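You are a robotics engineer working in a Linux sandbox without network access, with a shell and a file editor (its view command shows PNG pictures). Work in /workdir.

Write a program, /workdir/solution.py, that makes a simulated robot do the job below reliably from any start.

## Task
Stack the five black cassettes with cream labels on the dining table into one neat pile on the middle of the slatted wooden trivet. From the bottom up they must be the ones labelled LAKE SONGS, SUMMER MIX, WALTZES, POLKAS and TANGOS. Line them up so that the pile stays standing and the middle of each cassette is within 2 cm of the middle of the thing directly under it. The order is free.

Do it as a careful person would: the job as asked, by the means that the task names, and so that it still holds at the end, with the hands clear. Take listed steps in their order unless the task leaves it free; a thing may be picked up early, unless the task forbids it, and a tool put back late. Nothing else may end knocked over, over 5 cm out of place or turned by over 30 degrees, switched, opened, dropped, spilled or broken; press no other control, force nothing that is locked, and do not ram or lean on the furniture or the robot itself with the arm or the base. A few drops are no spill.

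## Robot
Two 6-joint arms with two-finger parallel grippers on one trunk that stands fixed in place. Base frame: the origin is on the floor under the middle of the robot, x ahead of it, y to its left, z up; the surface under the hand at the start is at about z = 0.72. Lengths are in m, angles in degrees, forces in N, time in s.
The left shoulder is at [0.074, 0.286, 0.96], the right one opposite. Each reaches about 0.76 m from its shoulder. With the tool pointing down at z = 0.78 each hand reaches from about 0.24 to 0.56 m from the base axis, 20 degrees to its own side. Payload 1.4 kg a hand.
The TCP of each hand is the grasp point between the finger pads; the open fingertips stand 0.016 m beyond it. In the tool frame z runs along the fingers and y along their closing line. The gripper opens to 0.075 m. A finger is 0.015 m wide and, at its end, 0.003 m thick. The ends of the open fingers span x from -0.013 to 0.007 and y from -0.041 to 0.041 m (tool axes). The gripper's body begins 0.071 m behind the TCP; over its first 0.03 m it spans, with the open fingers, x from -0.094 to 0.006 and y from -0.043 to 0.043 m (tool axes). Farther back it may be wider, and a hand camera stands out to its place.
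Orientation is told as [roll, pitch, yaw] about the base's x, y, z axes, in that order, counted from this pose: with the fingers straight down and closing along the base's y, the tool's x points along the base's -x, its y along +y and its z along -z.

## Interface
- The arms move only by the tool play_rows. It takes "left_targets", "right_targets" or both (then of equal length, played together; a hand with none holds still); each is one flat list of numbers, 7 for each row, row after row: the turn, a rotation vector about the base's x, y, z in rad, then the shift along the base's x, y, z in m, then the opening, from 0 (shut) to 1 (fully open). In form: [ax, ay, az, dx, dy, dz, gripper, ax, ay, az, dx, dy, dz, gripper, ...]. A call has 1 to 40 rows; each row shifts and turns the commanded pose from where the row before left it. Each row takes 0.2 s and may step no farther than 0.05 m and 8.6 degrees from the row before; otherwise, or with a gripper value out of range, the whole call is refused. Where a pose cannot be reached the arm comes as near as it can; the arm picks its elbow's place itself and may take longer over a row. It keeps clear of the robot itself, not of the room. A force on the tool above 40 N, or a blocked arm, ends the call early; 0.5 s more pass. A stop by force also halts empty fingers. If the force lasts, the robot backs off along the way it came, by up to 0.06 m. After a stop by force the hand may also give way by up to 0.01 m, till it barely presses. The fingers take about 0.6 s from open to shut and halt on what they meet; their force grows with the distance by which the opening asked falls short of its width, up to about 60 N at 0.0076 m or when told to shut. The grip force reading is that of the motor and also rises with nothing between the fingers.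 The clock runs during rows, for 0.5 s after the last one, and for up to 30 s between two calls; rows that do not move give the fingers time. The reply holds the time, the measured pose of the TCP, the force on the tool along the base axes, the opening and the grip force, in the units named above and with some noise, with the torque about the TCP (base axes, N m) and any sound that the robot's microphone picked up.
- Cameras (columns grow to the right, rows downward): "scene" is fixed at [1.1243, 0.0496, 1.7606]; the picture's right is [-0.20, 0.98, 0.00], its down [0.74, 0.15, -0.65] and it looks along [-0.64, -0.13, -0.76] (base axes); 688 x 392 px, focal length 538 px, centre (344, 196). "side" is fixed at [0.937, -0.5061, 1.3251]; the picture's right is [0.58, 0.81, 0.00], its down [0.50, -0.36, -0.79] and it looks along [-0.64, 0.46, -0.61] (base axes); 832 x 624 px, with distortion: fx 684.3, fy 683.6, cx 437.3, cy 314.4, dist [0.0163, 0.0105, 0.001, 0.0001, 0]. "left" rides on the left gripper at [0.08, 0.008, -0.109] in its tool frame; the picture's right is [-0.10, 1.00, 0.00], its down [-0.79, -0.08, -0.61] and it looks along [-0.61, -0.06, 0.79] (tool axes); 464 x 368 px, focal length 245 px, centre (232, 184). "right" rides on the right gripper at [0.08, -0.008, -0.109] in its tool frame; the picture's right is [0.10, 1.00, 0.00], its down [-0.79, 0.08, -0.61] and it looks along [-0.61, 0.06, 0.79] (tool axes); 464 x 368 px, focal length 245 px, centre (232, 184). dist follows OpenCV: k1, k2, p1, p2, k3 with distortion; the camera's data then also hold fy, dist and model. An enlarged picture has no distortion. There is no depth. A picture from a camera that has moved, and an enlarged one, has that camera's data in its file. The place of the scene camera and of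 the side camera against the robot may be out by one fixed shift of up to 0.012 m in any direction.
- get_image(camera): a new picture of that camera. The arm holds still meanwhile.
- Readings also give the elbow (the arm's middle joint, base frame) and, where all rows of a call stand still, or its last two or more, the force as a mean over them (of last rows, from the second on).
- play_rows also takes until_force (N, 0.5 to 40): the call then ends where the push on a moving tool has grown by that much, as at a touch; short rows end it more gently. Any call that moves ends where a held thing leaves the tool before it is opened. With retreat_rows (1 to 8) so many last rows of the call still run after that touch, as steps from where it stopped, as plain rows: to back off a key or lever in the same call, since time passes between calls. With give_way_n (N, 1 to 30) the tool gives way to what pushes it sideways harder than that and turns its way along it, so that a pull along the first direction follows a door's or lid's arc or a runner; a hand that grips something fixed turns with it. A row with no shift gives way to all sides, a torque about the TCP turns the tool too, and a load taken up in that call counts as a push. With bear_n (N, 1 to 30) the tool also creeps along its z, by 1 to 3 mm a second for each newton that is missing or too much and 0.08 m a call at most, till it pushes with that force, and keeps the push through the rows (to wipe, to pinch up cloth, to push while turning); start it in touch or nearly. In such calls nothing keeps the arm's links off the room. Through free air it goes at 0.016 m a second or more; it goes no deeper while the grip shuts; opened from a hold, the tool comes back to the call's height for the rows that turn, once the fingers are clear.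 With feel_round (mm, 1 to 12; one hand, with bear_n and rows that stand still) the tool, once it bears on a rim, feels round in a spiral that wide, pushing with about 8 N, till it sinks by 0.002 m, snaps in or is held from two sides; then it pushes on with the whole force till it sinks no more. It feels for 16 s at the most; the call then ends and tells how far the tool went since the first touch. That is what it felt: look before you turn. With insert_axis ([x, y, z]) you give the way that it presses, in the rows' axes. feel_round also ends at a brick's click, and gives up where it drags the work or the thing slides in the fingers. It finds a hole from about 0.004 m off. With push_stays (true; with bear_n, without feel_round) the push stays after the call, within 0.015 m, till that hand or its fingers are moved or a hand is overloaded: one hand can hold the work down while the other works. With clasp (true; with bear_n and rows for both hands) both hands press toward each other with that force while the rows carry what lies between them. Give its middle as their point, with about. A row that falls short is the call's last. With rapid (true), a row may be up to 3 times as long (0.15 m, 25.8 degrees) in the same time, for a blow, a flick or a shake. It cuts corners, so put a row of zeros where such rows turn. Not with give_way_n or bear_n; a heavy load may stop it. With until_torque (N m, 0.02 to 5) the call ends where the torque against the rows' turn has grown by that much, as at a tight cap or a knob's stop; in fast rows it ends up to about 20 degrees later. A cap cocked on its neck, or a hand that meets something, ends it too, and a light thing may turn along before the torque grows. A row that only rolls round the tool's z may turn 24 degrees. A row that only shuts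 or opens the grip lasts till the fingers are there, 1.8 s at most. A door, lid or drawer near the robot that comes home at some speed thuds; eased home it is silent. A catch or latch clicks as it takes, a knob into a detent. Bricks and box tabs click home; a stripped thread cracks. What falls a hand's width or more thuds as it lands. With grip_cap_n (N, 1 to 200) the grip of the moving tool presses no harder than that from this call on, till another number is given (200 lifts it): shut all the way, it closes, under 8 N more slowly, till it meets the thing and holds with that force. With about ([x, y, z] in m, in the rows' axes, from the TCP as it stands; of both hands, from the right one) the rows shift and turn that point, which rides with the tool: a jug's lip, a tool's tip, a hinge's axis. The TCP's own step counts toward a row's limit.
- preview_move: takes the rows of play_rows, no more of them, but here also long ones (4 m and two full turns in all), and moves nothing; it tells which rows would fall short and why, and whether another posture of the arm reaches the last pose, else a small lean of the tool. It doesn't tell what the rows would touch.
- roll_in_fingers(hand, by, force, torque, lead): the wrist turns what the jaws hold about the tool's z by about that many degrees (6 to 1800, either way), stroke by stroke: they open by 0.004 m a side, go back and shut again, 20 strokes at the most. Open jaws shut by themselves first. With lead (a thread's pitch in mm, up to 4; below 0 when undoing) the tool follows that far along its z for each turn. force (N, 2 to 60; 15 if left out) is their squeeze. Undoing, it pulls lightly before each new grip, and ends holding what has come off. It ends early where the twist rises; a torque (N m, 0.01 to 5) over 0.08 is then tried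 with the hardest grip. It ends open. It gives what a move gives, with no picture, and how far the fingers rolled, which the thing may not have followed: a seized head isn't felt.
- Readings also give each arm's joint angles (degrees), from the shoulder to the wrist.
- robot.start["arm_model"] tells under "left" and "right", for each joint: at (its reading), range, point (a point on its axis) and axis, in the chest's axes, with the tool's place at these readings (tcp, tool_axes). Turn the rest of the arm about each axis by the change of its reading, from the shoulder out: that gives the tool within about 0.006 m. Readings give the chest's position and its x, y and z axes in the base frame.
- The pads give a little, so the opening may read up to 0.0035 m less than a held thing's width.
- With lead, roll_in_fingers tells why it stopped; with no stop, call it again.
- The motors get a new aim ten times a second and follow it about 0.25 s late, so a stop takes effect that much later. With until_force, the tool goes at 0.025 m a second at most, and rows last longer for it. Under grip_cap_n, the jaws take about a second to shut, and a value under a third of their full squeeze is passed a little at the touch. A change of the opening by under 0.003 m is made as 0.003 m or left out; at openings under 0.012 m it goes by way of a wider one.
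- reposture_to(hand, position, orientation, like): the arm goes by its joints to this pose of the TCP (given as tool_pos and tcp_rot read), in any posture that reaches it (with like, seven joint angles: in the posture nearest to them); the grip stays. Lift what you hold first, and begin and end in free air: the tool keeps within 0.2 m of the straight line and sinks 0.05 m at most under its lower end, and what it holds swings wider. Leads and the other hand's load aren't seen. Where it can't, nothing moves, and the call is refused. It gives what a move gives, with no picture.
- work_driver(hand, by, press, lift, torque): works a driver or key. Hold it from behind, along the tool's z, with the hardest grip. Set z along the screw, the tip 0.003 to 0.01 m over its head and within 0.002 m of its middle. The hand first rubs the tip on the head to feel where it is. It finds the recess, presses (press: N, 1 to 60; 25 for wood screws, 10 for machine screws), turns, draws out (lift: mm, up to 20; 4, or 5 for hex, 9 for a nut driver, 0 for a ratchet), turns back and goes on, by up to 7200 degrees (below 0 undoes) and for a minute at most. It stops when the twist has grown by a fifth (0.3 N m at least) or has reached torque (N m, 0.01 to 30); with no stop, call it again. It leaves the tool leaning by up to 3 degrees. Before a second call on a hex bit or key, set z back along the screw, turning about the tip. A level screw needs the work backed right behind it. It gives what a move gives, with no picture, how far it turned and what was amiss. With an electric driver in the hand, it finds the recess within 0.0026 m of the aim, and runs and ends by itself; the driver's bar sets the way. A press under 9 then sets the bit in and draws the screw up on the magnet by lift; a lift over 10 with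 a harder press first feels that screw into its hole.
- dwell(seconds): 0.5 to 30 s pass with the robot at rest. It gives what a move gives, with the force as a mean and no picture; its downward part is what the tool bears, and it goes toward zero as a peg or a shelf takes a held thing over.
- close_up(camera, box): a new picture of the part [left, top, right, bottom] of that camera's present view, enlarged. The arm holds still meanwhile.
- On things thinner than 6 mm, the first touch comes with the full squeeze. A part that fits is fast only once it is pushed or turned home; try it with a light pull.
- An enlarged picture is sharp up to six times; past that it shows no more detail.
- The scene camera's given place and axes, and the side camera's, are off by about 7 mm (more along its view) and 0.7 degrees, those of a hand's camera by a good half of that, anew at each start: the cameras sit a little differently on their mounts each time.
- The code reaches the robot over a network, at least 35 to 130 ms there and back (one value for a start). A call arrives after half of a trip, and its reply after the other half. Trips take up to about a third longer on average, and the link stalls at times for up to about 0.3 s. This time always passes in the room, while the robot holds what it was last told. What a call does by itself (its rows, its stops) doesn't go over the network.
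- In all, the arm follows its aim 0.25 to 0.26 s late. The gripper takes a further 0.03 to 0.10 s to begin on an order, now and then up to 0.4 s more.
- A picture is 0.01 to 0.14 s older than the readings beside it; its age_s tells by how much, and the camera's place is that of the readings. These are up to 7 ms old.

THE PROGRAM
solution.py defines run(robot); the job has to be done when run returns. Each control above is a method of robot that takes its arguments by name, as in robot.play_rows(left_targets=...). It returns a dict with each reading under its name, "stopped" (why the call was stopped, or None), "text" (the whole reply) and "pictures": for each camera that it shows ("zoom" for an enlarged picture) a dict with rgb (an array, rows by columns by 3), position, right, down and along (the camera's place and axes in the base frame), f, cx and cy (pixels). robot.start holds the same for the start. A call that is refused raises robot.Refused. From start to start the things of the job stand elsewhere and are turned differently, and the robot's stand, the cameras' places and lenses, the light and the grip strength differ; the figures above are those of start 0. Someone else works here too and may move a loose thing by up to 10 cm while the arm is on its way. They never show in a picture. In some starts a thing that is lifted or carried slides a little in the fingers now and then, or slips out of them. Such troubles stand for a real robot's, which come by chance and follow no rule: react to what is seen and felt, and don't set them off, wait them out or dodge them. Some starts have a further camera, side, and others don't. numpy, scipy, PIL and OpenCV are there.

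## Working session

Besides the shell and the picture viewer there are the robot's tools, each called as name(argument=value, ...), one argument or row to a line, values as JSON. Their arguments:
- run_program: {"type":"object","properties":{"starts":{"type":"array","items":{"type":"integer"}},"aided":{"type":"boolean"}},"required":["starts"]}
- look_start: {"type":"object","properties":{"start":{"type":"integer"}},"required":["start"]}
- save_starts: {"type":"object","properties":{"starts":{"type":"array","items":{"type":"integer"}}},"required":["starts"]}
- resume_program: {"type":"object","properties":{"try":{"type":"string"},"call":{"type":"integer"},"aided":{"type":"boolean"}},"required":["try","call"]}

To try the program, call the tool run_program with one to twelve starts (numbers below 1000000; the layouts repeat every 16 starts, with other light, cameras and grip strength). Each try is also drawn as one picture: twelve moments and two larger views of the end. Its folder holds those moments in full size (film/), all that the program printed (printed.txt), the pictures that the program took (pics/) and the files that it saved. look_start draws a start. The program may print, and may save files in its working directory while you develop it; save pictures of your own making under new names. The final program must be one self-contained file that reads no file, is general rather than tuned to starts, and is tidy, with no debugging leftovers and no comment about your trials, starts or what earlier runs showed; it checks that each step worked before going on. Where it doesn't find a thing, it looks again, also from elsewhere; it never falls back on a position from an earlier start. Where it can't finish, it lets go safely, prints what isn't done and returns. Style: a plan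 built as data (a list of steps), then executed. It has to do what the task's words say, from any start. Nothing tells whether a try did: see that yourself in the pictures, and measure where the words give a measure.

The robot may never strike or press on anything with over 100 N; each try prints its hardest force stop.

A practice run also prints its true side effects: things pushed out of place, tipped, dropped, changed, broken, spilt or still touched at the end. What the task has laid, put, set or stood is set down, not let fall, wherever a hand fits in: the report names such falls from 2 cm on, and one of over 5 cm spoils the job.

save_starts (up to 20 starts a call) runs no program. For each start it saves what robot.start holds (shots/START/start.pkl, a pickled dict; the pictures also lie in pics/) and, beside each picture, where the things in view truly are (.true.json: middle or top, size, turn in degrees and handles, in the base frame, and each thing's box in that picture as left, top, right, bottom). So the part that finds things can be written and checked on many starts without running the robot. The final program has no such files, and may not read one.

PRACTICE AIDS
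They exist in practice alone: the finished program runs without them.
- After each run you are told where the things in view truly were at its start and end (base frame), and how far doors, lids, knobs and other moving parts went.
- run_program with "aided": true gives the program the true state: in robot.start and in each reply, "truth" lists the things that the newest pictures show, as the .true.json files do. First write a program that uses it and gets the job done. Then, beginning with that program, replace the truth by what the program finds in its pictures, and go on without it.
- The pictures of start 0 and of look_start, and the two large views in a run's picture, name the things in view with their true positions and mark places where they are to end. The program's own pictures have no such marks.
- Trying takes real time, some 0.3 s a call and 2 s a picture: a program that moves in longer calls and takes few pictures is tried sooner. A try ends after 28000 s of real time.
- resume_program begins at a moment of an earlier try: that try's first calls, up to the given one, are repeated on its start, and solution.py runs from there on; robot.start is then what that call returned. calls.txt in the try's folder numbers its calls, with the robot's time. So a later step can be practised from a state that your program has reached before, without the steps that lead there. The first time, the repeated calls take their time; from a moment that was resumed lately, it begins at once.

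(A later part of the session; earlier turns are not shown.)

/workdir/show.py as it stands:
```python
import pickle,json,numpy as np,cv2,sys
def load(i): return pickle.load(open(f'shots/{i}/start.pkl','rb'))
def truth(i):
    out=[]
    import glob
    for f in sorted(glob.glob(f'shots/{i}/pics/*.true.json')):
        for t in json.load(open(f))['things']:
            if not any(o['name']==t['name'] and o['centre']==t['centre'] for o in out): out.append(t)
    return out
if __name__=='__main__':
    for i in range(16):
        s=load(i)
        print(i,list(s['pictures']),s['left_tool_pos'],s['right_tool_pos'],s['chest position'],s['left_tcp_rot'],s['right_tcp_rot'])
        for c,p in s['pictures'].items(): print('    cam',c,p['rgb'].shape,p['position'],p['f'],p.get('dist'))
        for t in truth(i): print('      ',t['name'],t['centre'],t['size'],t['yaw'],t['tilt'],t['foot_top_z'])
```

```bash
cd /workdir && cat src/60_job.py
```

```text
# ----------------------------------------------------------------------------- the job

Load = namedtuple("Load", "arm title in_hand")
SIDES = {"left": 1, "right": -1}
PARK = (0.25, 0.45, 0.98)
LOOKOUTS = [(0.28, 0.32, 0.95), (0.30, 0.08, 0.95), (0.42, 0.25, 0.92)]
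MOST_HANDLINGS = 40
MOST_SETBACKS = 8  # DEV

# The whole job. A step that is done already does nothing, and a step may call for further steps.
PLAN = [Step("clear_hands"), Step("survey"),
        *[Step("calibrate", (side,)) for side in SIDES],
        *[Step("stack", (level,)) for level in range(len(ORDER))]]
WAY_OUT = [Step("clear_hands"), Step("let_go"), Step("clear_hands")]


def hand_down(arm, place):
    return shifted(np.multiply(place, (1, SIDES[arm.side], 1))) @ FINGERS_DOWN


class Job:
    """The steps of the plan."""

    def __init__(self, robot):
        self.robot = robot
        self.arms = {side: Arm(robot, side) for side in SIDES}
        self.cameras = [Camera(robot, name) for name in ("scene", "side")
                        if name in robot.start["pictures"]]
        self.table = Table()
        self.planner = Planner(self.table, list(self.arms.values()))
        self.load = None
        self.seen = set()
        self.handlings = 0

    # Moving

    def travel(self, arm, target):
        """Go to the target, or over it if it lies low, passing just clear of all that is between."""
        body, carried = tool_body(arm.opening), None
        if self.load and self.load.arm is arm:
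            body, carried = np.vstack([body, cassette_body(self.load.in_hand)]), self.load.title
        start = arm.pose()
        way = np.array([start, *line(start, target, 0.018 if carried else 0.026)])
        needs = self.table.headroom(way, body, carried)
        apart = np.abs(np.subtract.outer(*[np.arange(len(way))] * 2))
        lifts = (needs - 0.01 * np.maximum(apart - 1, 0)).max(1).clip(0)
        way = arm.within_reach(shifted(lifts[:, None] * Z) @ way)
        rise = [*line(start, way[0], 0.007), way[0]] if lifts[0] > 0.003 else []
        arm.follow(np.array([*rise, *way[1:]]))

    def park(self, arm):
        target = hand_down(arm, PARK)
        if arm.miss(target) > 0.04:
            self.travel(arm, target)
            arm.reset_aim()
        if arm.opening < 1:
            arm.set_fingers(1)

    def clear_hands(self):
        """Put down what is held, and take both hands out of the cameras' way."""
        if self.load and not self.load.arm.holds(CASSETTE[1]):
            self.load = None
        if self.load:
            arm, title, in_hand = self.load
            self.check_load()
            for spot in self.planner.free_spots(title, arm.pose() @ in_hand):
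                tools = raised(spot, 0.002) @ BOTH_WAYS @ inverse(self.load.in_hand)
                if self.planner.work_costs(arm, tools, title).min() < 2:
                    self.put(spot)
                    break
            else:
                raise Setback(f"there is no place to put {title} aside")
        for arm in self.arms.values():
            self.park(arm)

    def let_go(self):
        """Lower what is held straight down until it rests on something, and open the fingers."""
        if self.load:
            arm, start = self.load.arm, self.load.arm.pose()
            with contextlib.suppress(Setback):
                self.feel_down(arm, start, start[2, 3] - TABLE_Z)
            self.load = None
            arm.set_fingers(1)

    # Looking

    def watch(self, title, guess, span=0.015):
        """The best sighting of this cassette by a fixed camera, and that camera's place."""
        best, eye = None, None
        for camera in self.cameras:
            seen = camera.sight(guess, span, title)
            if merit(seen) > merit(best):
                best, eye = seen, place_of(camera.pose())
            if merit(best) > 1.85:
                break
        return best, eye

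    def record(self, title, frame, eye):
        self.table.cassettes[title] = self.table.at_rest(frame, eye, title)
        self.seen.add(title)

    def all_cameras(self):
        """The fixed cameras, and after them the hand cameras at one lookout after another."""
        yield from self.cameras
        for arm in self.arms.values():
            for place in LOOKOUTS:
                self.travel(arm, hand_down(arm, place))
                yield arm.camera
            self.park(arm)

    def survey(self):
        """Find the trivet and every cassette that isn't covered, and judge the pile."""
        table, self.seen = self.table, set()
        if not table.cassettes:
            for camera in self.cameras:
                table.cassettes = {**camera.align(table.cassettes), **table.cassettes}
            self.seen = set(table.cassettes)
        self.find_trivet()
        for title in reversed(ORDER):
            if title in table.cassettes and title not in self.seen and not self.covered(title):
                seen, eye = self.watch(title, table.cassettes[title])
                if merit(seen) > 1:
                    self.record(title, seen.pose, eye)
        if self.missing():
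            self.find_missing()
        if table.outline is None:
            table.mark_outline()
        if table.stacked and not table.in_place(table.stacked - 1):
            table.stacked -= 1
            return [Step("survey")]
        if table.stacked < len(ORDER) and table.in_place(table.stacked):
            table.stacked += 1
        return []

    def covered(self, title):
        """Whether this cassette lies under one that has been seen, or deep in the pile."""
        if title in ORDER[:max(self.table.stacked - 1, 0)]:
            return True
        unseen = set(ORDER) - self.seen
        return title in self.table.cassettes and self.table.lying_on(self.table.cassettes[title], unseen)

    def missing(self):
        return [title for title in ORDER if title not in self.seen and not self.covered(title)]

    def find_missing(self):
        for camera in self.all_cameras():
            for title, frame in camera.scan().items():
                if title not in self.seen:
                    self.record(title, frame, place_of(camera.pose()))
            if not self.missing():
                break
        self.clear_hands()
        if self.missing():
            raise Setback(f"could not find {', '.join(self.missing())}")

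    def find_trivet(self):
        table, found = self.table, None
        for camera in self.cameras if table.trivet is not None else ():
            found = camera.sight_trivet(table.trivet, known=True)
            if found is not None:
                break
        else:
            for camera in self.all_cameras():
                found = camera.scan_for_trivet()
                if found is not None:
                    break
            self.clear_hands()
        if found is None:
            raise Setback("could not find the trivet")
        if table.stacked:
            found = lying(*place_of(found), yaw_of(table.trivet) + yaw_between(table.trivet, found))
            for title in ORDER[:table.stacked]:
                table.cassettes[title] = found @ inverse(table.trivet) @ table.cassettes[title]
        table.trivet = found

    def guide(self, arm, title, expected, span):
        """Where the hand camera finds a cassette; the arm learns from it if it hasn't been moved."""
        near = arm.camera.sight(expected, span, title)
        agreed = near and distance(near.pose, self.table.cassettes[title]) < 0.003
        if not agreed:
            far, eye = self.watch(title, self.table.cassettes[title])
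            agreed = merit(far) > 1.7
            if agreed:
                before = self.table.cassettes[title]
                self.record(title, far.pose, eye)
                if not near and arm.evidence and distance(before, self.table.cassettes[title]) < 0.003:
                    dev("   BLIND guide", title)  # DEV
                    return expected
        if not near:
            raise Setback(f"{title} is not where it was")
        in_hand = inverse(arm.pose()) @ near.pose
        dev("   guide", title, round(merit(near), 2), d6(expected, near.pose), bool(agreed))  # DEV
        if agreed:
            arm.learn(in_hand, self.table.cassettes[title])
        return arm.pose() @ in_hand

    def calibrate(self, side):
        """Find the fingertips in the hand camera, then look at a few cassettes from various angles."""
        arm = self.arms[side]
        if len(arm.evidence) > 1:
            return
        for place in [PARK] + LOOKOUTS:
            self.travel(arm, hand_down(arm, place))
            if arm.camera.find_fingers():
                break
        offsets = {title: (place_of(self.table.cassettes[title]) - arm.chain.foot)[:2] for title in self.seen}
        titles = sorted(offsets, key=lambda title: abs(norm(offsets[title]) - 0.45) - 0.3 * SIDES[side] * offsets[title][1])
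        for title, (turn, lean) in zip(titles, ((0, 10), (-50 * SIDES[side], 20), (0, 35))):
            frame = self.table.cassettes[title]
            heading = np.arctan2(*offsets[title][::-1]) + turn * DEGREE
            lookout = lying(*place_of(frame), heading) @ grip_pose(0, lean * DEGREE, 0.07, 0.09)
            self.travel(arm, lookout)
            self.guide(arm, title, frame, 0.06 if not arm.evidence else 0.03)
        self.park(arm)
        if not arm.evidence:
            raise Setback(f"the {side} arm could not be calibrated")

    def check_load(self):
        """Make sure that the cassette is still in the fingers, and see how it sits there."""
        arm, title, in_hand = self.load
        if not arm.holds(CASSETTE[1]):
            raise Setback(f"{title} has slipped out of the fingers")
        seen = arm.camera.sight(arm.pose() @ in_hand, 0.015, title)
        dev("   load", title, round(merit(seen), 2), seen and d6(in_hand, inverse(arm.pose()) @ seen.pose), seen and place_of(inverse(arm.pose()) @ seen.pose) * 1e3)  # DEV
        if seen:
            self.load = Load(arm, title, inverse(arm.pose()) @ seen.pose)
        return bool(seen)

    def watch_load(self):
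        """Check the load, and let a fixed camera correct either the arm or the seat in the fingers."""
        seat_seen = self.check_load()
        arm, title, in_hand = self.load
        seen, _ = self.watch(title, arm.pose() @ in_hand)
        dev("   held seen", round(merit(seen), 2), seen and d6(arm.pose() @ in_hand, seen.pose))  # DEV
        if merit(seen) > 1.7:
            if seat_seen:
                arm.learn(in_hand, seen.pose)
            self.load = Load(arm, title, inverse(arm.pose()) @ seen.pose)

    # Handling

    def stack(self, level):
        """The next steps toward having this level's cassette in its place."""
        table, planner, title = self.table, self.planner, ORDER[level]
        if table.stacked > level:
            dev("   placed", title, d6(table.under(level), table.cassettes[title]))  # DEV
            return []
        if table.stacked < level:
            return [Step("stack", (level - 1,)), Step("stack", (level,))]
        self.handlings += 1
        if self.handlings > MOST_HANDLINGS:
            raise Setback("too many attempts")
        frame, goal = table.cassettes[title], planner.pile_goal(level)
        obstacle = table.lying_on(frame, [title]) or table.lying_on(goal, ORDER[:level])
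        way = planner.way(obstacle) if obstacle else planner.way(title, goal)
        dev("   way", title, obstacle, round(way.cost, 2), [s.action for s in way.steps], "heading", round(yaw_of(goal) / DEGREE), "inward", round(level_distance(goal, self.table.trivet), 4))  # DEV
        if not way.steps:
            raise Setback(f"there is no way to move {obstacle or title}")
        return way.steps + [Step("clear_hands"), Step("survey"), Step("stack", (level,))]

    def approach(self, title, grasp):
        """Lower the fingers to their place at a cassette, looking at it on the way; gives its pose."""
        arm, grip, frame = grasp.arm, grasp.grip, self.table.cassettes[title]
        self.planner.failed.append((title, arm.side, frame @ grip))
        dev("   approach", title, arm.side, "lean %.0f" % (np.arccos(-grip[2, 2]) / DEGREE), place_of(grip) * 1e3)  # DEV
        if arm.opening != grasp.opening:
            arm.set_fingers(grasp.opening)
        behind = grip[:3, 0] * (1, 1, 0) / norm(grip[:2, 0])
        self.travel(arm, raised(frame @ shifted(max(0.07 - place_of(grip) @ behind, 0.02) * behind) @ grip, 0.07))
        frame = self.guide(arm, title, frame, 0.035)
        self.check_grasp(title, grasp, frame)
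        self.travel(arm, raised(frame @ grip, 0.02))
        arm.move(frame @ shifted(0.018 * Z) @ grip)
        frame = self.guide(arm, title, frame, 0.012)
        self.check_grasp(title, grasp, frame)
        if not (arm.settle(frame @ shifted(0.013 * Z) @ grip) and arm.settle(frame @ grip, 0.002)):
            raise Setback(f"the fingers did not get down beside {title}")
        dev("   down", d6(frame @ grip, arm.pose()))  # DEV
        return frame

    def check_grasp(self, title, grasp, frame):
        tool = frame @ grasp.grip
        room = self.table.room(raised(tool, 0.002), tool_body(grasp.opening), title)
        if grasp.arm.leeway(tool) < -JOINT_GIVE or room < 0:
            raise Setback(f"{title} needs another grip")

    def take(self, title, grasp):
        arm = grasp.arm
        frame = self.approach(title, grasp)
        arm.set_fingers(0)
        if not arm.holds(CASSETTE[1]):
            arm.set_fingers(1)
            raise Setback(f"the fingers did not close on {title}")
        self.planner.failed.pop()
        self.load = Load(arm, title, inverse(arm.pose()) @ frame)
        arm.move(raised(arm.pose(), 0.015))
        self.check_load()

    def tool_over(self, goal):
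        """The tool's pose that lays the held cassette on the goal."""
        arm, title, in_hand = self.load
        tools = goal @ BOTH_WAYS @ inverse(in_hand)
        costs = self.planner.work_costs(arm, raised(tools, 0.002), title)
        tool = tools[np.argmin(np.minimum(costs, 100) - arm.leeway(tools))]
        if arm.leeway(tool) < -JOINT_GIVE:
            raise Setback(f"{title} sits so in the fingers that its place is out of reach")
        return tool

    def feel_down(self, arm, start, most):
        """Lower the tool from this pose in small steps until it stays behind its command."""
        for depth in np.arange(0, most + 0.004, 0.002):
            arm.move(raised(start, -depth), 0.004)
            dev("      feel", round(depth, 4), d6(start, arm.pose()), arm.reply[arm.side + "_ft_force"])  # DEV
            if arm.pose()[2, 3] > start[2, 3] - depth + 0.0025:
                arm.relax()
                return
        raise Setback("the cassette met nothing where it was to lie")

    def put(self, goal):
        """Carry the held cassette to the goal, feel it down and let go."""
        arm, title, _ = self.load
        self.travel(arm, self.tool_over(goal))
        self.watch_load()
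        target = self.tool_over(goal)
        arm.move(raised(target, 0.012))
        arm.settle(raised(target, 0.006))
        self.feel_down(arm, target, 0.007)
        self.table.cassettes[title] = arm.pose() @ self.load.in_hand
        self.load = None
        arm.set_fingers(1)

    def drag(self, title, grasp, stroke):
        """Draw a cassette along the table with the fingertips behind its edge."""
        arm = grasp.arm
        self.approach(title, grasp)
        self.planner.failed.pop()
        direction = stroke / norm(stroke)
        arm.move(shifted(stroke + HOOK_GAP * direction) @ arm.pose(), 0.006)
        self.table.cassettes[title] = shifted(stroke) @ self.table.cassettes[title]
        arm.move(shifted(-0.008 * direction) @ arm.pose())


def execute(job, plan):
    """Work through the steps and those that they call for; tells whether all went well."""
    steps = deque(plan)
    while steps:
        step = steps.popleft()
        try:
            steps.extendleft(reversed(getattr(job, step.action)(*step.arguments) or []))
        except Exception as setback:
            print(f"{step.action}: {setback}")
            dev("SETBACK", step.action, setback, "" if isinstance(setback, Setback) else __import__("traceback").format_exc())  # DEV
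            return False
    return True


def run(robot):
    robot = Spy(robot)  # DEV
    job = Job(robot)
    if any(execute(job, PLAN) for _ in range(MOST_SETBACKS)):
        print("All five cassettes are stacked.")
        return
    for step in WAY_OUT:
        execute(job, [step])
    print("Not stacked:", ", ".join(ORDER[job.table.stacked:]) or "none, but the pile is unchecked")
```

```bash
cd /workdir && cat src/50_plan.py src/90_dev.py build.sh rep.sh
```

```text
# ---------------------------------------------------------------------------- planning

def tool_body(opening=1.0):
    """Spheres (x, y, z, radius) that outline the fingers, the gripper and its camera."""
    upper = [(0.004, 0.046, -0.025), (0.004, 0.05, -0.05), (-0.04, 0.044, -0.025), (-0.065, 0.044, -0.05)]
    finger = np.vstack([FINGER_OUTLINE, FINGER_OUTLINE[3:] + 0.003 * Y, upper])
    finger = np.column_stack([finger - (1 - opening) * OPEN_WIDTH / 2 * Y, np.zeros(len(finger))])
    rest = [(x, y, -0.085, 0.015) for x in (-0.08, -0.045, -0.01) for y in (-0.04, 0, 0.04)]
    rest += [(0.045, 0, -0.11, 0.015), (0.08, 0, -0.109, 0.018), (-0.044, 0, -0.166, 0.05)]
    return np.vstack([finger, finger * (1, -1, 1, 1), rest])


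def cassette_body(frame=np.eye(4)):
    """Spheres of no size that outline the underside of a cassette with this pose."""
    points = grid(np.linspace(-0.5, 0.5, 11), np.linspace(-0.5, 0.5, 7)).reshape(-1, 3)
    return np.column_stack([apply(frame, (points - Z) * CASSETTE), np.zeros(len(points))])


def grip_pose(heading, lean, back, height=0.002):
    """The tool's pose in a cassette's frame.

    It leans toward the heading, with the fingertips so far before the cassette's middle and so
    high over its underside.
    """
    tool = turned(Y, -lean) @ FINGERS_DOWN
    ends = apply(tool, FINGER_OUTLINE)
    shift = (-back - ends[0, 0], 0, height - CASSETTE[2] - ends[:, 2].min())
    return turned(Z, heading) @ shifted(shift) @ tool


def all_grips():
    """The ways to hold a cassette by its long sides, and how awkward each is."""
    options = np.array(list(itertools.product(
        (0, np.pi), np.arange(-16, 49, 4) * DEGREE, (0, 0.012, 0.024, 0.035), (0.002, 0.0045))))
    _, lean, back, height = options.T
    costs = ((lean - 12 * DEGREE) / (30 * DEGREE)) ** 2 + (back / 0.035) ** 2 + 300 * height
    return np.array([grip_pose(*option) for option in options]), costs


GRIPS, GRIP_COSTS = all_grips()
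OPEN_TOOL = tool_body()
CASSETTE_BODY = cassette_body()
BOTH_WAYS = turned(Z, np.array([0, np.pi]))
TABLE_BOX = shifted(TABLE_Z * Z), np.array([10, 10, 0])
CHEST_BOX = shifted(0.92 * Z), np.array([0.28, 0.8, 0])
HOOK_GAP = 0.01
Step = namedtuple("Step", "action arguments", defaults=[()])
Grasp = namedtuple("Grasp", "arm grip opening")
Way = namedtuple("Way", "cost steps")
NO_WAY = Way(np.inf, [])
cost_of = attrgetter("cost")


def strain(arm, tools):
    """What it costs to work at these poses: much near a joint's limit, infinite well beyond it."""
    leeway = np.minimum(arm.leeway(tools), arm.leeway(raised(tools, 0.03)))
    costs = 3 * np.maximum(1 - leeway / (22 * DEGREE), 0) ** 2 + 6 * (leeway < 0)
    return np.where(leeway > -JOINT_GIVE / 2, costs, np.inf)


def crowding(room):
    return np.where(room > 0.002, 3 * np.maximum(1 - room / 0.012, 0) ** 2, np.inf)


class Table:
    """What is known of the things on the table."""

    def __init__(self):
        self.trivet = None
        self.cassettes = {}
        self.stacked = 0
        self.outline = None

    def boxes(self, without=None):
        boxes = [(frame, CASSETTE) for title, frame in self.cassettes.items() if title != without]
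        return boxes + [(self.trivet, TRIVET)] * (self.trivet is not None)

    def gaps(self, frames, body, without):
        """For each box, how far each sphere of a body at these poses is beside it and over it."""
        centres, radii = apply(frames, body[:, :3]), body[:, 3]
        for frame, size in [TABLE_BOX, CHEST_BOX] + self.boxes(without):
            local = apply(inverse(frame), centres)
            yield (np.abs(local[..., :2]) - size[:2] / 2).max(-1) - radii, local[..., 2] - radii

    def room(self, frames, body, without=None, sink=-0.0005):
        """How far a body at these poses stays beside all that it doesn't pass over."""
        return np.min([np.where(over < -sink, beside, 1).min(-1)
                       for beside, over in self.gaps(frames, body, without)], axis=0)

    def headroom(self, frames, body, without=None):
        """How much a body at these poses must be lifted to pass well over everything."""
        table, _, *things = self.gaps(frames, body, without)
        needs = [np.where(beside < 0.025, 0.015 - over, 0).max(-1) for beside, over in things]
        return np.max([0.032 - table[1].min(-1)] + needs, axis=0).clip(0)

    def at_rest(self, seen, eye, title):
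        """A sighted pose, made exact if it is that of a cassette lying flat on something."""
        tops = [TABLE_Z] + [frame[2, 3] for frame, size in self.boxes(title)
                            if (np.abs(place_of(inverse(frame) @ seen)) < size / 2)[:2].all()]
        height = CASSETTE[2] + min(tops, key=lambda top: abs(seen[2, 3] - CASSETTE[2] - top))
        flat = abs(seen[2, 3] - height) < 0.006 and tilt_of(seen) < 3 * DEGREE
        return laid_flat(seen, eye, height) if flat else seen

    def lying_on(self, frame, without=()):
        """The uppermost cassette that covers a part of a cassette's place, if any does."""
        covers = []
        for title, other in self.cassettes.items():
            local = apply(inverse(frame) @ other, CASSETTE_BODY[:, :3])
            inside = (np.abs(local[:, :2]) < CASSETTE[:2] / 2 - 0.002).all(1)
            if title not in without and (inside & (local[:, 2] > -0.005)).any():
                covers.append((other[2, 3], title))
        return max(covers)[1] if covers else None

    def under(self, level):
        return self.cassettes[ORDER[level - 1]] if level else self.trivet

    def in_place(self, level):
        """Whether this level's cassette lies flat and square on the middle of the pile."""
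        frame, below = self.cassettes[ORDER[level]], self.under(level)
        return (abs(frame[2, 3] - below[2, 3] - CASSETTE[2]) < 0.004 and tilt_of(frame) < 3 * DEGREE
                and level_distance(frame, below) < (0.008 if level else 0.014)
                and level_distance(frame, self.trivet) < 0.018
                and (level == 0 or abs(yaw_between(below, frame)) < 6 * DEGREE))

    def mark_outline(self):
        """Note the table top that may be used: among the things, and before them up to the nearest."""
        corners = np.vstack([apply(frame, grid((-0.5, 0.5), (-0.5, 0.5)).reshape(-1, 3) * size)
                             for frame, size in self.boxes()])[:, :2]
        near = np.minimum(corners, (corners[:, 0].min(), np.inf))
        self.outline = cv2.convexHull(np.float32(np.vstack([corners, near])))

    def on_table(self, frame, margin):
        return cv2.pointPolygonTest(self.outline, tuple(frame[:2, 3]), True) > margin


class Planner:
    """Chooses the pile's heading, the grips, and the detours that make a grip possible."""

    def __init__(self, table, arms):
        self.table, self.arms = table, arms
        self.failed = []

    def tried(self, title, arm, tools):
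        """What it costs to take up poses like those that have failed with this cassette."""
        return sum(2 * (norm(difference(tool, tools) * (1, 1, 1, 9, 9, 9), axis=-1) < 0.2)
                   for other, side, tool in self.failed if (other, side) == (title, arm.side))

    def work_costs(self, arm, tools, title, body=OPEN_TOOL):
        costs = strain(arm, tools)
        possible = costs < np.inf
        costs[possible] += crowding(self.table.room(tools[possible], body, title))
        return costs

    def pick_costs(self, title, frame):
        """For each arm and each grip, the cost of taking a cassette from this pose."""
        return np.array([GRIP_COSTS + self.work_costs(arm, frame @ GRIPS, title)
                         + self.tried(title, arm, frame @ GRIPS) for arm in self.arms])

    def place_costs(self, title, goal):
        """For each arm and each grip, the cost of laying a cassette on the goal, either way round."""
        if goal is None:
            return 0
        tools = raised(goal, 0.002) @ BOTH_WAYS[:, None] @ GRIPS
        return np.array([self.work_costs(arm, tools, title).min(0) for arm in self.arms])

    def cheapest(self, costs):
        arm, grip = np.unravel_index(costs.argmin(), costs.shape)
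        return Grasp(self.arms[arm], GRIPS[grip], 1.0), costs.min()

    def pile_goal(self, level):
        """The pose that this level's cassette is to have."""
        table, below = self.table, self.table.under(level)
        height = below[2, 3] + CASSETTE[2]
        if level:
            middle = (below + table.under(1))[:2, 3] / 2
            return lying(*middle, height, yaw_of(below))

        def cost(option):
            inward, goal = option
            tools = np.array([raised(goal, rise) @ GRIPS for rise in (0, 4 * CASSETTE[2])])
            costs = [np.min(GRIP_COSTS + strain(arm, tools).max(0)) for arm in self.arms]
            return 2 * min(costs) + min(max(costs), 7) + (inward / 0.005) ** 2

        x, y = table.trivet[:2, 3]
        options = [(inward, lying(x - inward, y, height, yaw * DEGREE))
                   for inward in (0, 0.004, 0.008) for yaw in range(-90, 90, 5)]
        return min(options, key=cost)[1]

    def free_spots(self, title, near):
        """Bare places with room all round and away from the cassette that is due, the nearest first."""
        table, offsets = self.table, np.arange(-WORK_SPAN, WORK_SPAN, 0.03)
        due = ORDER[min(table.stacked, len(ORDER) - 1)]
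        places = [lying(*place[:2], TABLE_Z + CASSETTE[2], 0)
                  for place in grid(offsets, offsets).reshape(-1, 3) + (*WORK_MIDDLE, 0)]
        places = [place for place in places if table.on_table(place, 0.04)
                  and (title == due or level_distance(place, table.cassettes[due]) > 0.2)]
        places.sort(key=lambda place: level_distance(place, near))
        spots = (np.reshape(places, (-1, 1, 4, 4)) @ turned(Z, np.arange(4) * np.pi / 4)).reshape(-1, 4, 4)
        return spots[table.room(raised(spots, 0.002), CASSETTE_BODY, title) > 0.018]

    def direct(self, title, goal):
        """Take the cassette and lay it on the goal."""
        frame = self.table.cassettes[title]
        grasp, cost = self.cheapest(self.pick_costs(title, frame) + self.place_costs(title, goal))
        return Way(cost, [Step("take", (title, grasp)), Step("put", (goal,))])

    def relay(self, title, goal):
        """Lay the cassette on a free spot, from where it can be taken to the goal, if there is one."""
        frame, best = self.table.cassettes[title], NO_WAY
        picks, places = self.pick_costs(title, frame), self.place_costs(title, goal)
        least = picks.min() + np.min(places) + 2
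        for spot in self.free_spots(title, frame):
            carry = 2 + 8 * level_distance(frame, spot)
            if least + carry - 2 >= best.cost:
                break
            grasp, cost = self.cheapest(picks + self.place_costs(title, spot))
            if cost < best.cost:
                cost += carry + np.min(self.pick_costs(title, spot) + places)
            if cost < best.cost:
                best = Way(cost, [Step("take", (title, grasp)), Step("put", (spot,))])
        return best

    def pull(self, title, goal):
        """Hook the fingertips behind an edge and draw the cassette to where it can be gripped."""
        table, frame, best = self.table, self.table.cassettes[title], NO_WAY
        places = self.place_costs(title, goal)
        for quarter, length in itertools.product(range(4), (0.03, 0.05, 0.075, 0.105, 0.14)):
            heading, opening = quarter * np.pi / 2, (0.55, 0.9)[quarter % 2]
            stroke = -length * (frame @ turned(Z, heading))[:3, 0] * (1, 1, 0)
            way = shifted(np.linspace(0, 1, 8)[:, None] * stroke) @ frame
            if (not table.on_table(way[-1], 0.01)
                    or table.room(way[1:], CASSETTE_BODY, title, sink=0.004).min() < -0.001):
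                continue
            onward = 1 + 15 * length + np.min(self.pick_costs(title, way[-1]) + places)
            for arm, lean in itertools.product(self.arms, np.arange(12, 45, 8) * DEGREE):
                beyond = CASSETTE[quarter % 2] / 2 + HOOK_GAP + 0.008 * np.tan(lean)
                hook = grip_pose(heading, lean, -beyond, 0.003)
                cost = (onward + lean**2 + self.tried(title, arm, frame @ hook)
                        + self.work_costs(arm, way @ hook, title, tool_body(opening)).max())
                if cost < best.cost:
                    best = Way(cost, [Step("drag", (title, Grasp(arm, hook, opening), stroke))])
        return best

    def way(self, title, goal=None, depth=2):
        """The best next move toward having a cassette on the goal, or without one on a free spot."""
        best = NO_WAY if goal is None else self.direct(title, goal)
        for detour, worth in ((self.pull, 4), (self.relay, 7)) if goal is not None else ((self.relay, 0),):
            if best.cost > worth:
                best = min(best, detour(title, goal), key=cost_of)
        if best.cost > 12 and self.pick_costs(title, self.table.cassettes[title]).min() > 5:
            nearer = self.pull(title, None)
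            blocker = depth and nearer.cost > 8 and self.blocker(title)
            nearer = self.way(blocker, depth=depth - 1) if blocker else nearer
            best = min(best, Way(nearer.cost + 6, nearer.steps), key=cost_of)
        return best

    def blocker(self, title):
        """The nearest loose cassette without which this one is easily gripped or pulled, if any."""
        cassettes = self.table.cassettes
        loose = [other for other in ORDER[self.table.stacked:] if other != title]
        for other in sorted(loose, key=lambda other: distance(cassettes[other], cassettes[title])):
            frame = cassettes.pop(other)
            cost = min(self.pick_costs(title, cassettes[title]).min(), self.pull(title, None).cost)
            cassettes[other] = frame
            if cost < 8:
                return other
        return None


np.set_printoptions(suppress=True, linewidth=200, precision=1)  # DEV
def d6(a, b):  # DEV
    d = difference(a, b); return f"{d[3:] * 1e3}mm {d[:3] / DEGREE}deg"  # DEV
class Spy:  # DEV
    calls, force = 0, 0  # DEV
    def __init__(self, robot): self.robot = robot  # DEV
    def __getattr__(self, name):  # DEV
        thing = getattr(self.robot, name)  # DEV
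        if name in ("start", "Refused"): return thing  # DEV
        def call(**k):  # DEV
            Spy.calls += 1; r = thing(**k)  # DEV
            f = max(norm(r.get(s + "_ft_force", 0)) for s in SIDES)  # DEV
            if f > 14: dev("   FORCE", round(f, 1))  # DEV
            if r.get("stopped"): dev("   STOPPED", r["stopped"], [l for l in r["text"].splitlines() if not l.startswith(("left_", "right_", "chest"))])  # DEV
            return r  # DEV
        return call  # DEV
def dev(*a):  # DEV
    print(Spy.calls, *a, file=open("dev.txt", "a"))  # DEV
#!/bin/bash
cd /workdir; cat src/[0-9]*.py > prog.py; python3 -c "import prog" 
#!/bin/bash
cd /workdir; for r in "$@"; do for d in runs/${r}*; do echo "== $d"; grep -E "held|SETBACK|BLIND|placed|FORCE|way|Error|line " $d/dev.txt | awk '!($2=="placed" && s[$3 $4 $5 $6]++)' | sed 's/; the commanded pose is now the measured one//; s/  */ /g' | cut -c1-140; done; done
```

```bash
cd /workdir && cat src/30_vision.py; ls runs/016_start2; for s in 3 5 6 8; do head -12 runs/016_start$s/dev.txt; done
```

```text
# ------------------------------------------------------------------------------ vision

def blurred(image, sigma):
    return cv2.GaussianBlur(image, (0, 0), sigma)


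def detail(image, sigma):
    return image - blurred(image, sigma)


def picture_pose(picture):
    axes = np.column_stack([picture["right"], picture["down"], picture["along"]])
    return pose(Rotation.from_matrix(axes).as_rotvec(), picture["position"])


class View:
    """A picture and the pose of its camera."""

    def __init__(self, picture, camera_pose):
        self.pose = camera_pose
        self.rgb = np.asarray(picture["rgb"], np.float32)
        self.grey = blurred(self.rgb[..., 1:].mean(2), 0.7)
        self.size = np.array(self.grey.shape[::-1])
        self.focal = picture["f"]
        self.centre = np.array([picture["cx"], picture["cy"]]) - 0.5

    def project(self, frame, points):
        seen = apply(inverse(self.pose) @ frame, points)
        return self.centre + self.focal * seen[..., :2] / np.maximum(seen[..., 2:], 1e-3)

    def flatten(self, image, frame, half, step):
        """The image as it lies on the frame's plane, 2 * half + 1 cells wide and high."""
        lens = np.array([[self.focal, 0, self.centre[0]], [0, self.focal, self.centre[1]], Z])
        cells = np.array([[step, 0, -half[0] * step], [0, step, -half[1] * step], Z])
        warp = lens @ (inverse(self.pose) @ frame)[:3, [0, 1, 3]] @ cells
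        return cv2.warpPerspective(image, warp, tuple(int(2 * n + 1) for n in half),
                                   flags=cv2.INTER_LINEAR | cv2.WARP_INVERSE_MAP,
                                   borderMode=cv2.BORDER_REPLICATE)


class Pattern:
    """The light and dark parts of a flat face, to be sought in pictures."""

    def __init__(self, shade, half, step, wooden=False):
        self.step, self.wooden = step, wooden
        self.half = np.round(np.array(half) / step).astype(int)
        fine = grid(*[np.arange(-3 * n - 1, 3 * n + 2) * step / 3 for n in self.half])
        image = cv2.resize(shade(fine).astype(np.float32), tuple(2 * self.half + 1),
                           interpolation=cv2.INTER_AREA)
        image = detail(blurred(image, 0.9), 0.006 / step)
        self.image = (image - image.mean()) / (image.std() * image.size)

    def search(self, view, frames, span, count=1):
        """Matches (score, pose) within span of each frame and in its plane, the best first."""
        source, grain = view.grey, 4
        if self.wooden:
            source, grain = np.log(blurred(view.rgb[..., 0], 0.7) + 20), 0.03
        reach, (across, along) = int(span / self.step), self.half
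        matches = []
        for frame in frames:
            flat = view.flatten(source, frame, self.half + reach, self.step)
            flat = detail(flat, 0.006 / self.step)
            energy = cv2.boxFilter(flat * flat, -1, self.image.shape[::-1])
            scores = cv2.matchTemplate(flat, self.image, cv2.TM_CCORR)
            scores /= np.sqrt(energy[along:-along, across:-across] + grain ** 2)
            for _ in range(count):
                _, score, _, cell = cv2.minMaxLoc(scores)
                shift = np.append(np.array(cell) - reach, 0) * self.step
                matches.append((score, frame @ shifted(shift)))
                cv2.circle(scores, cell, int(0.04 / self.step), -1, -1)
        return sorted(matches, key=lambda match: -match[0])


def label_shade(points):
    x, y = np.abs(points[..., 0]), points[..., 1]
    label = (x < LABEL_HALF[0]) & (np.abs(y - LABEL_Y) < LABEL_HALF[1])
    beyond = np.stack([x, np.abs(y - WINDOW_Y)], -1) - WINDOW_HALF + WINDOW_ROUND
    window = norm(np.maximum(beyond, 0), axis=-1) < WINDOW_ROUND
    return label & ~window | (np.hypot(x - HUB_X, y - WINDOW_Y) < HUB_RADIUS)


def trivet_shade(points):
    x, y = np.abs(points[..., 0]), np.abs(points[..., 1])
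    gap = np.abs((x + SLAT_PITCH / 2) % SLAT_PITCH - SLAT_PITCH / 2) < SLAT_GAP / 2
    inside = (x < TRIVET[0] / 2 - 0.004) & (y < TRIVET[1] / 2)
    return ~(gap & inside & (np.abs(y - ROD_Y) > ROD_WIDTH / 2))


def label_outline():
    """Points on the label's edges, and at each the direction from light to dark."""
    points, normals = [], []
    for half, y, corner, sign in ((LABEL_HALF, LABEL_Y, 0.003, 1),
                                  (WINDOW_HALF, WINDOW_Y, WINDOW_ROUND, -1)):
        for (out, along), (depth, length) in (((X, Y), half), ((Y, X), half[::-1])):
            spots = np.linspace(corner - length, length - corner, int(length / 0.001))
            for side, spot in itertools.product((-1, 1), spots):
                points.append(y * Y + side * depth * out + spot * along)
                normals.append(side * sign * out)
    for side, angle in itertools.product((-1, 1), np.arange(16) * np.pi / 8):
        normals.append(np.cos(angle) * X + np.sin(angle) * Y)
        points.append(side * HUB_X * X + WINDOW_Y * Y + HUB_RADIUS * normals[-1])
    return np.array(points), np.array(normals)


LABEL_COARSE = Pattern(label_shade, (0.048, 0.030), 0.002)
LABEL_FINE = Pattern(label_shade, (0.049, 0.030), 0.001)
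TRIVET_COARSE = Pattern(trivet_shade, (0.100, 0.076), 0.002, wooden=True)
TRIVET_FINE = Pattern(trivet_shade, (0.105, 0.080), 0.001, wooden=True)
LABEL_OUTLINE = label_outline()
TITLES = {title: blurred(np.float32([[cell == "." for cell in row] for row in art.split()]), 0.7)
          for title, art in LETTERING.items()}


def seek_edges(view, image, frame, outline, reach):
    """The steepest fall of brightness within reach pixels of each point of the outline."""
    points, normals = outline
    pixels = view.project(frame, points)
    along = view.project(frame, points + 1e-4 * np.cross(Z, normals)) - pixels
    across = along[:, ::-1] * (1, -1) / (norm(along, axis=1, keepdims=True) + 1e-12)
    outward = view.project(frame, points + 1e-4 * normals) - pixels
    across *= np.sign((outward * across).sum(1, keepdims=True))
    steps = np.arange(-reach - 1.5, reach + 1.6, 0.5)
    spots = np.float32(pixels[:, None] + steps[:, None] * across[:, None])
    profile = cv2.remap(image, spots, None, cv2.INTER_LINEAR, borderMode=cv2.BORDER_REPLICATE)
    fall, steps = profile[:, :-4] - profile[:, 4:], steps[2:-2]
    best = 1 + np.argmax((fall * (1 - 0.4 * (steps / reach) ** 2))[:, 1:-1], axis=1)
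    before, peak, after = (fall[np.arange(len(best)), best + k] for k in (-1, 0, 1))
    fraction = (before - after) / 2 / np.minimum(before - 2 * peak + after, -1e-6)
    offsets = steps[best] + 0.5 * np.clip(fraction, -1, 1)
    inside = ((pixels > 2) & (pixels < view.size - 3)).all(1)
    clear = inside & (peak > max(6, 0.3 * np.percentile(peak, 80)))
    return pixels + offsets[:, None] * across, across, clear, inside


def fit_outline(view, image, outline, guess, doubt):
    """Fit an outline's pose to the image; also gives the share of its edges that were found."""
    points, frame, glow = outline[0], guess, 0.0
    prior = np.append(np.repeat(doubt, 3) ** -2.0, 4)
    millimetre = 0.001 * view.focal / distance(view.pose, guess)
    for reach in np.maximum(1.5, millimetre * np.array([3, 2, 1.2, 0])):
        edges, across, clear, inside = seek_edges(view, image, frame, outline, reach)
        for attempt in range(3):
            local = inverse(view.pose) @ frame
            seen = apply(local, points)
            error = ((edges - view.project(frame, points)) * across).sum(1) - glow
            slope = np.column_stack([across, -(across * seen[:, :2]).sum(1) / seen[:, 2]])
            slope = slope * view.focal / seen[:, 2:] @ local[:3, :3]
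            slopes = np.column_stack([np.cross(points, slope), slope, np.ones(len(slope))])
            tolerance = max(0.4, reach / 3 / (attempt + 1))
            weight = 10 * clear / (1 + (error / tolerance) ** 2) ** 2
            back = np.append(difference(np.eye(4), inverse(frame) @ guess), -glow)
            change = np.linalg.solve(slopes.T @ (slopes * weight[:, None]) + np.diag(prior),
                                     slopes.T @ (weight * error) + prior * back)
            frame, glow = frame @ pose(change[:3], change[3:6]), glow + change[6]
    return frame, np.mean(clear & (np.abs(error) < 1)) / max(inside.mean(), 0.7)


def read_title(view, frame):
    """The title on the label with this pose, or None where it can't be told."""
    strip = view.flatten(view.rgb.min(2), frame @ shifted(TITLE_Y * Y), (123, 26), 0.001 / 3)
    strip = blurred(strip[::-1], 2.0)
    scores = {title: max(cv2.matchTemplate(strip[row::3, column::3], art, cv2.TM_CCOEFF_NORMED).max()
                         for row in range(3) for column in range(3))
              for title, art in TITLES.items()}
    best, second = sorted(scores, key=scores.get, reverse=True)[:2]
    return best if scores[best] > max(0.55, scores[second] + 0.1) else None


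Sighting = namedtuple("Sighting", "pose title share")


def merit(sighting):
    return sighting.share + bool(sighting.title) if sighting else 0


def find_label(view, guess, span, title=None):
    """The label within span of the guess, unless it bears another title than the given one."""
    frames = [guess @ pose(yaw * DEGREE * Z, rise * Z)
              for yaw in (0, -6, 6) for rise in (0, -0.3 * span, 0.3 * span)]
    starts = [frame for _, frame in LABEL_FINE.search(view, frames, span, count=2)[:5]]
    best = None
    for start in starts + [guess]:
        frame, share = fit_outline(view, view.grey, LABEL_OUTLINE, start, (0.3, 0.05))
        if share < 0.5:
            continue
        read = read_title(view, frame)
        doubtful = share < 0.75 and distance(frame, guess) > 0.004
        if read is None and (doubtful or LABEL_FINE.search(view, [frame], 0)[0][0] < 0.55):
            continue
        if title in (read, None) or read is None:
            best = max(best, Sighting(frame, read, share), key=merit)
        if merit(best) > 1.85:
            break
    return best


def match_silhouette(mask, corners, half=30, reach=40):
    """Where in the mask the first of these corners lies, going by the shape around it, and the misfit."""
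    near = np.round(corners[0]).astype(int)
    shape = np.zeros((2 * half + 1, 2 * half + 1), np.uint8)
    cv2.fillPoly(shape, [np.int32(16 * (corners - near + half))], 255, cv2.LINE_AA, shift=4)
    patch = cv2.getRectSubPix(mask, (2 * (half + reach) + 1,) * 2, near.astype(float))
    misfits = cv2.matchTemplate(patch, blurred(np.float32(shape / 255), 1), cv2.TM_SQDIFF)
    misfit, _, cell, _ = cv2.minMaxLoc(misfits)
    return corners[0] + cell - reach, misfit / shape.size


def distinct(matches, least, count):
    """The poses of the best matches that lie well apart."""
    kept = []
    for score, frame in matches:
        if score > least and all(distance(frame, other) > 0.04 for other in kept):
            kept.append(frame)
    return kept[:count]


def laid_flat(frame, eye, height):
    """The level pose at this height that lies on the same line of sight."""
    ray = place_of(frame) - eye
    return lying(*(eye + ray * (height - eye[2]) / ray[2]), yaw_of(frame))


class Camera:
    """One of the robot's cameras, with a correction of its given pose."""

    def __init__(self, robot, name):
        self.robot, self.name = robot, name
        picture = robot.start["pictures"][name]
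        self.first = View(picture, picture_pose(picture))
        self.correction = np.eye(4)

    def pose(self):
        return self.correction @ self.first.pose

    def look(self):
        return View(self.robot.get_image(camera=self.name)["pictures"][self.name], self.pose())

    def zoom(self, frame, half):
        """An enlarged view of the box with these half sizes, or None if it is out of sight."""
        corners = np.array(list(itertools.product((-1, 1), repeat=3))) * half
        pixels = self.first.project(self.first.pose @ inverse(self.pose()) @ frame, corners)
        size = self.first.size
        low, high = np.clip([pixels.min(0), pixels.max(0)], 0, size)
        if (high - low).min() < 8:
            return None
        extent = size * max(((high - low) / size).max(), 1 / 6)
        corner = np.clip((low + high - extent) / 2, 0, size - extent)
        box = np.clip([corner, corner + extent], 0, size).round(1).ravel().tolist()
        return View(self.robot.close_up(camera=self.name, box=box)["pictures"]["zoom"], self.pose())

    def sight(self, guess, span, title=None):
        """Take a close look at the cassette that is expected at this pose."""
        view = self.zoom(guess, CASSETTE / 2 + span * np.array([1, 1, 0.3]))
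        return view and find_label(view, guess, span, title)

    def scan(self):
        """All the cassettes that lie flat in this camera's sight, by their titles."""
        frames = [lying(*WORK_MIDDLE, TABLE_Z + CASSETTE[2], yaw * DEGREE) for yaw in range(0, 360, 10)]
        matches = LABEL_COARSE.search(self.look(), frames, WORK_SPAN, count=5)
        sightings = [self.sight(guess, 0.02) for guess in distinct(matches, 0.35, 8)]
        return {seen.title: seen.pose for seen in sorted(sightings, key=merit) if merit(seen) > 1}

    def sight_trivet(self, guess, known=False):
        """The trivet's pose near the guess; a known pose stands unless another is clearly better."""
        view = self.zoom(guess, TRIVET / 2 + (0.04, 0.04, 0))
        if view is None:
            return None
        slats = guess @ shifted(-SLAT_DEPTH * Z)
        score, found = TRIVET_FINE.search(view, slats @ turned(Z, np.arange(-4, 5) * DEGREE), 0.03)[0]
        dev("   trivet", self.name, round(score, 2), round(TRIVET_FINE.search(view, [slats], 0.003)[0][0], 2), round(distance(slats, found), 4))  # DEV
        if known and TRIVET_FINE.search(view, [slats], 0.003)[0][0] > max(0.3, score - 0.05):
            return guess
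        return found @ shifted(SLAT_DEPTH * Z) if score > 0.45 else None

    def scan_for_trivet(self):
        frames = [lying(*WORK_MIDDLE, TABLE_Z + TRIVET[2], yaw * DEGREE) for yaw in range(0, 180, 3)]
        for guess in distinct(TRIVET_COARSE.search(self.look(), frames, WORK_SPAN), 0.25, 3):
            found = self.sight_trivet(guess)
            if found is not None:
                return found
        return None

    def align(self, known):
        """Level the camera on the cassettes it sees and match it to those already known."""
        sightings, eye = self.scan(), place_of(self.first.pose)
        doubt = np.repeat([0.5 * DEGREE, 0.002], 3)

        def correction(scaled):
            return shifted(eye) @ pose(DEGREE * scaled[:3], 0.015 * scaled[3:]) @ shifted(-eye)

        def errors(scaled):
            terms, fix = [scaled], correction(scaled)
            for title, seen in sightings.items():
                flat = laid_flat(fix @ seen, eye + 0.015 * scaled[3:], TABLE_Z + CASSETTE[2])
                terms.append(difference(fix @ seen, flat) / doubt)
                if title in known:
                    terms.append(2 * difference(flat, known[title]) / doubt)
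            return np.concatenate(terms)

        self.correction = correction(least_squares(errors, np.zeros(6), loss="soft_l1", f_scale=2).x)
        return {title: laid_flat(self.correction @ seen, place_of(self.pose()), TABLE_Z + CASSETTE[2])
                for title, seen in sightings.items()}
calls.txt
dev.txt
film
film.png
pics
printed.txt
solution.py
2       reset [-0.8  1.3 -0.9]mm [0.2 0.3 0.1]deg -> [-0.8  1.2 -0.9]mm [0.2 0.3 0.1]deg
4       reset [-1.7 -0.3 -0.7]mm [-0.3  0.7 -0.1]deg -> [-1.5 -0.2 -0.7]mm [-0.3  0.7  0. ]deg
24    trivet scene 0.82 0.72 0.003
29    fingers left [ 3.6  1.9 -4.5] 0.21 misfit 0.003 0.005
32    guide LAKE SONGS 2.0 [17.7  8.8  6.9]mm [-0.5 -4.4 -0. ]deg True
35    guide POLKAS 2.0 [-8.7  0.4  2.7]mm [-0.1  0.4 -0.2]deg True
36 SETBACK calibrate the left arm did not get to its place 
37 SETBACK clear_hands the left arm did not get to its place 
38 SETBACK clear_hands the left arm did not get to its place 
39 SETBACK clear_hands the left arm did not get to its place 
40 SETBACK clear_hands the left arm did not get to its place 
41 SETBACK clear_hands the left arm did not get to its place 
2       reset [-2.  -0.6 -1.1]mm [-0.1  0.4  0.1]deg -> [-1.7 -0.4 -1.1]mm [-0.2  0.4  0.2]deg
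21    trivet scene 0.84 0.83 0.002
26    fingers left [-0.2 -0.4  1.7] -0.24 misfit 0.004 0.004
29    guide LAKE SONGS 2.0 [ 0.6 -4.5 -3.4]mm [ 0.2  0.8 -2.1]deg True
32    guide POLKAS 2.0 [-1.4 -5.7  3.6]mm [-1.   0.3 -0.2]deg True
33 SETBACK calibrate the left arm did not get to its place 
34 SETBACK clear_hands the left arm did not get to its place 
35 SETBACK clear_hands the left arm did not get to its place 
36 SETBACK clear_hands the left arm did not get to its place 
37 SETBACK clear_hands the left arm did not get to its place 
38 SETBACK clear_hands the left arm did not get to its place 
39 SETBACK clear_hands the left arm did not get to its place 
2       reset [-0.4  0.3 -1.7]mm [-0.1  0.5 -0.2]deg -> [-0.9 -0.1 -1.6]mm [-0.1  0.5 -0.1]deg
22    trivet scene 0.85 0.85 0.0
27    fingers left [ 1.2 -2.  -2. ] 0.28 misfit 0.003 0.002
30    guide LAKE SONGS 2.0 [-6.7 -9.4 -7.3]mm [ 0.4  2.6 -1.2]deg True
33    guide POLKAS 2.0 [ 0.4 -3.4  2.5]mm [-0.7  0.5  0.1]deg True
34 SETBACK calibrate the left arm did not get to its place 
35 SETBACK clear_hands the left arm did not get to its place 
36    trivet scene 0.85 0.85 0.0
46    fingers right [-4.3  1.3 10. ] 0.5 misfit 0.004 0.004
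49    guide SUMMER MIX 2.0 [ 0.5 -2.6 -3.6]mm [ 2.1  1.3 -1.7]deg True
51    guide TANGOS 2.0 [-1.5  0.9 -0.3]mm [-0.1  0.3 -0. ]deg True
54    guide POLKAS 2.0 [-1.7  4.1  4.6]mm [ 1.1  0.2 -0. ]deg True
2       reset [-0.6  0.   0.6]mm [-0.1  0.2  0.1]deg -> [0.  0.  0.6]mm [ 0.   0.1 -0. ]deg
4       reset [-0.8 -0.2 -0.8]mm [-0.2  0.6  0. ]deg -> [-0.8 -0.2 -0.8]mm [-0.2  0.6  0. ]deg
23    trivet scene 0.86 0.79 0.0022
28    fingers left [ 0.8  3.4 -0.2] 0.05 misfit 0.002 0.004
31    guide LAKE SONGS 2.0 [  8.8 -10.    6.8]mm [-0.9 -4.2 -2.7]deg True
34    guide POLKAS 2.0 [ 0.2 -3.1  2.4]mm [-0.5  0.1 -0.1]deg True
35 SETBACK calibrate the left arm did not get to its place 
36 SETBACK clear_hands the left arm did not get to its place 
37 SETBACK clear_hands the left arm did not get to its place 
38 SETBACK clear_hands the left arm did not get to its place 
39 SETBACK clear_hands the left arm did not get to its place 
40 SETBACK clear_hands the left arm did not get to its place 
```

```bash
cd /workdir && cat dev.py mc.py; ls runs/016_start2/pics | head -80; cat runs/016_start2/printed.txt | head -40; cat plansim.py
```

```text
import sys;sys.path.insert(0,'/workdir')
from prog import *
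import pickle
np.set_printoptions(suppress=True,linewidth=200,precision=1)
def grip(end,lean,off,h=.0015):
    return turned(Z,end)@shifted([-off,0,h-CASSETTE[2]])@turned(Y,-lean*DEGREE)@FINGERS_DOWN@shifted([-.006,0,-.0165])
def up(T,h): return shifted(h*Z)@T
def d6(a,b):
    d=difference(a,b);return f"{d[3:]*1e3}mm {d[:3]/DEGREE}deg"
def tpose(t): return lying(*t['centre'][:2],t['centre'][2]+.0055,t['yaw']*DEGREE)
def st(a,tag,target=None):
    r=a.reply;s=a.side
    print(tag,'lag',(a.chain.joints(a.aim)-a.joints)/DEGREE,'F',r[s+'_ft_force'],'w',a.width,r[s+'_grip_force'],'' if target is None else 'miss '+d6(a.pose(),target))
import json,glob
from PIL import Image
def loadpic(run,n):
    f=glob.glob(f'/workdir/runs/{run}/pics/{n:03d}_*.png')[0];j=json.load(open(f[:-4]+'.json'));j['rgb']=np.array(Image.open(f).convert('RGB'));return j
def picfile(run,call):
    calls=[int(l.split()[0]) for l in open(f'/workdir/runs/{run}/calls.txt') if l.split()[-1] in('close_up','get_image')]
    fs=[f for f in sorted(glob.glob(f'/workdir/runs/{run}/pics/*.png'),key=lambda f:int(f.split('/')[-1].split('_')[0])) if not f.split('/')[-1].startswith('000')]
    assert len(fs)==len(calls),(len(fs),len(calls))
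    return fs[max(i for i,c in enumerate(calls) if c<=call)]
def callpic(run,call):
    f=picfile(run,call);j=json.load(open(f[:-4]+'.json'));j['rgb']=np.array(Image.open(f).convert('RGB'));return j
from dev import *;from mont import mont
mont([picfile(sys.argv[1],int(n)) for n in sys.argv[3:]],int(sys.argv[2]))
000_left.json
000_left.png
000_right.json
000_right.png
000_scene.json
000_scene.png
000_side.json
000_side.png
003_scene.json
003_scene.png
004_zoom.json
004_zoom.png
005_zoom.json
005_zoom.png
006_zoom.json
006_zoom.png
007_zoom.json
007_zoom.png
008_zoom.json
008_zoom.png
009_zoom.json
009_zoom.png
010_zoom.json
010_zoom.png
011_zoom.json
011_zoom.png
012_side.json
012_side.png
013_zoom.json
013_zoom.png
014_zoom.json
014_zoom.png
015_zoom.json
015_zoom.png
016_zoom.json
016_zoom.png
017_zoom.json
017_zoom.png
018_zoom.json
018_zoom.png
019_zoom.json
019_zoom.png
020_scene.json
020_scene.png
021_zoom.json
021_zoom.png
025_zoom.json
025_zoom.png
027_zoom.json
027_zoom.png
030_zoom.json
030_zoom.png
031_zoom.json
031_zoom.png
033_zoom.json
033_zoom.png
034_zoom.json
034_zoom.png
calibrate: the left arm did not get to its place
clear_hands: the left arm did not get to its place
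clear_hands: the left arm did not get to its place
clear_hands: the left arm did not get to its place
clear_hands: the left arm did not get to its place
clear_hands: the left arm did not get to its place
clear_hands: the left arm did not get to its place
clear_hands: the left arm did not get to its place
clear_hands: the left arm did not get to its place
clear_hands: the left arm did not get to its place
Not stacked: LAKE SONGS, SUMMER MIX, WALTZES, POLKAS, TANGOS
from dev import *
import show,sys,time
class Fake:
    def __init__(s,st):s.start=st
def layout(i):
    T=show.truth(i);cs=[t for t in T if t['name']=='cassette'];tv=[t for t in T if 'trivet' in t['name']][0]
    return [lying(*t['centre'][:2],.731,t['yaw']*DEGREE) for t in cs],lying(*tv['centre'][:2],.728,tv['yaw']*DEGREE)
def sim(i,wr,moved=None):
    job=Job(Fake(show.load(i)));cs,tv=layout(i);tb=job.table
    tb.cassettes=dict(zip(ORDER,cs));tb.trivet=tv;tb.mark_outline()
    if moved is not None:tb.cassettes[ORDER[moved[0]]]=shifted(moved[1])@cs[moved[0]]
    for a in job.arms.values():a.calibration[3]=wr*DEGREE;a.calibration[6]=wr*.0044
    out=[];w=job.planner.way
    def way(*a,**k):
        r=w(*a,**k);job.lastcost=r.cost;return r
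    job.planner.way=way
    for level in range(5):
        for k in range(5):
            try:steps=job.stack(level)
            except Setback as e:out.append('FAIL '+str(e));return out
            s=steps[0];t,g=s.arguments[:2];tag=f"{t[0]}{g.arm.side[0]}{np.arccos(-g.grip[2,2])/DEGREE:.0f}/{job.lastcost:.1f}"
            if s.action=='drag':tb.cassettes[t]=shifted(s.arguments[2])@tb.cassettes[t];out.append('pull%.0f:'%(norm(s.arguments[2])*1e3)+tag)
            else:
                tb.cassettes[t]=steps[1].arguments[0]
                if tb.in_place(level):tb.stacked+=1;out.append(tag);break
                out.append('relay:'+tag)
        else:out.append('FAIL loop');return out
    out.append('in %.0f hd %.0f'%(level_distance(tb.cassettes[ORDER[0]],tv)*1e3,yaw_of(tb.cassettes[ORDER[0]])/DEGREE))
    return out
if __name__=='__main__':
  for i in range(16):
    for wr in (-6,0,6):
        t=time.time();print(i,wr,*sim(i,wr),'(%.0fs)'%(time.time()-t))
```

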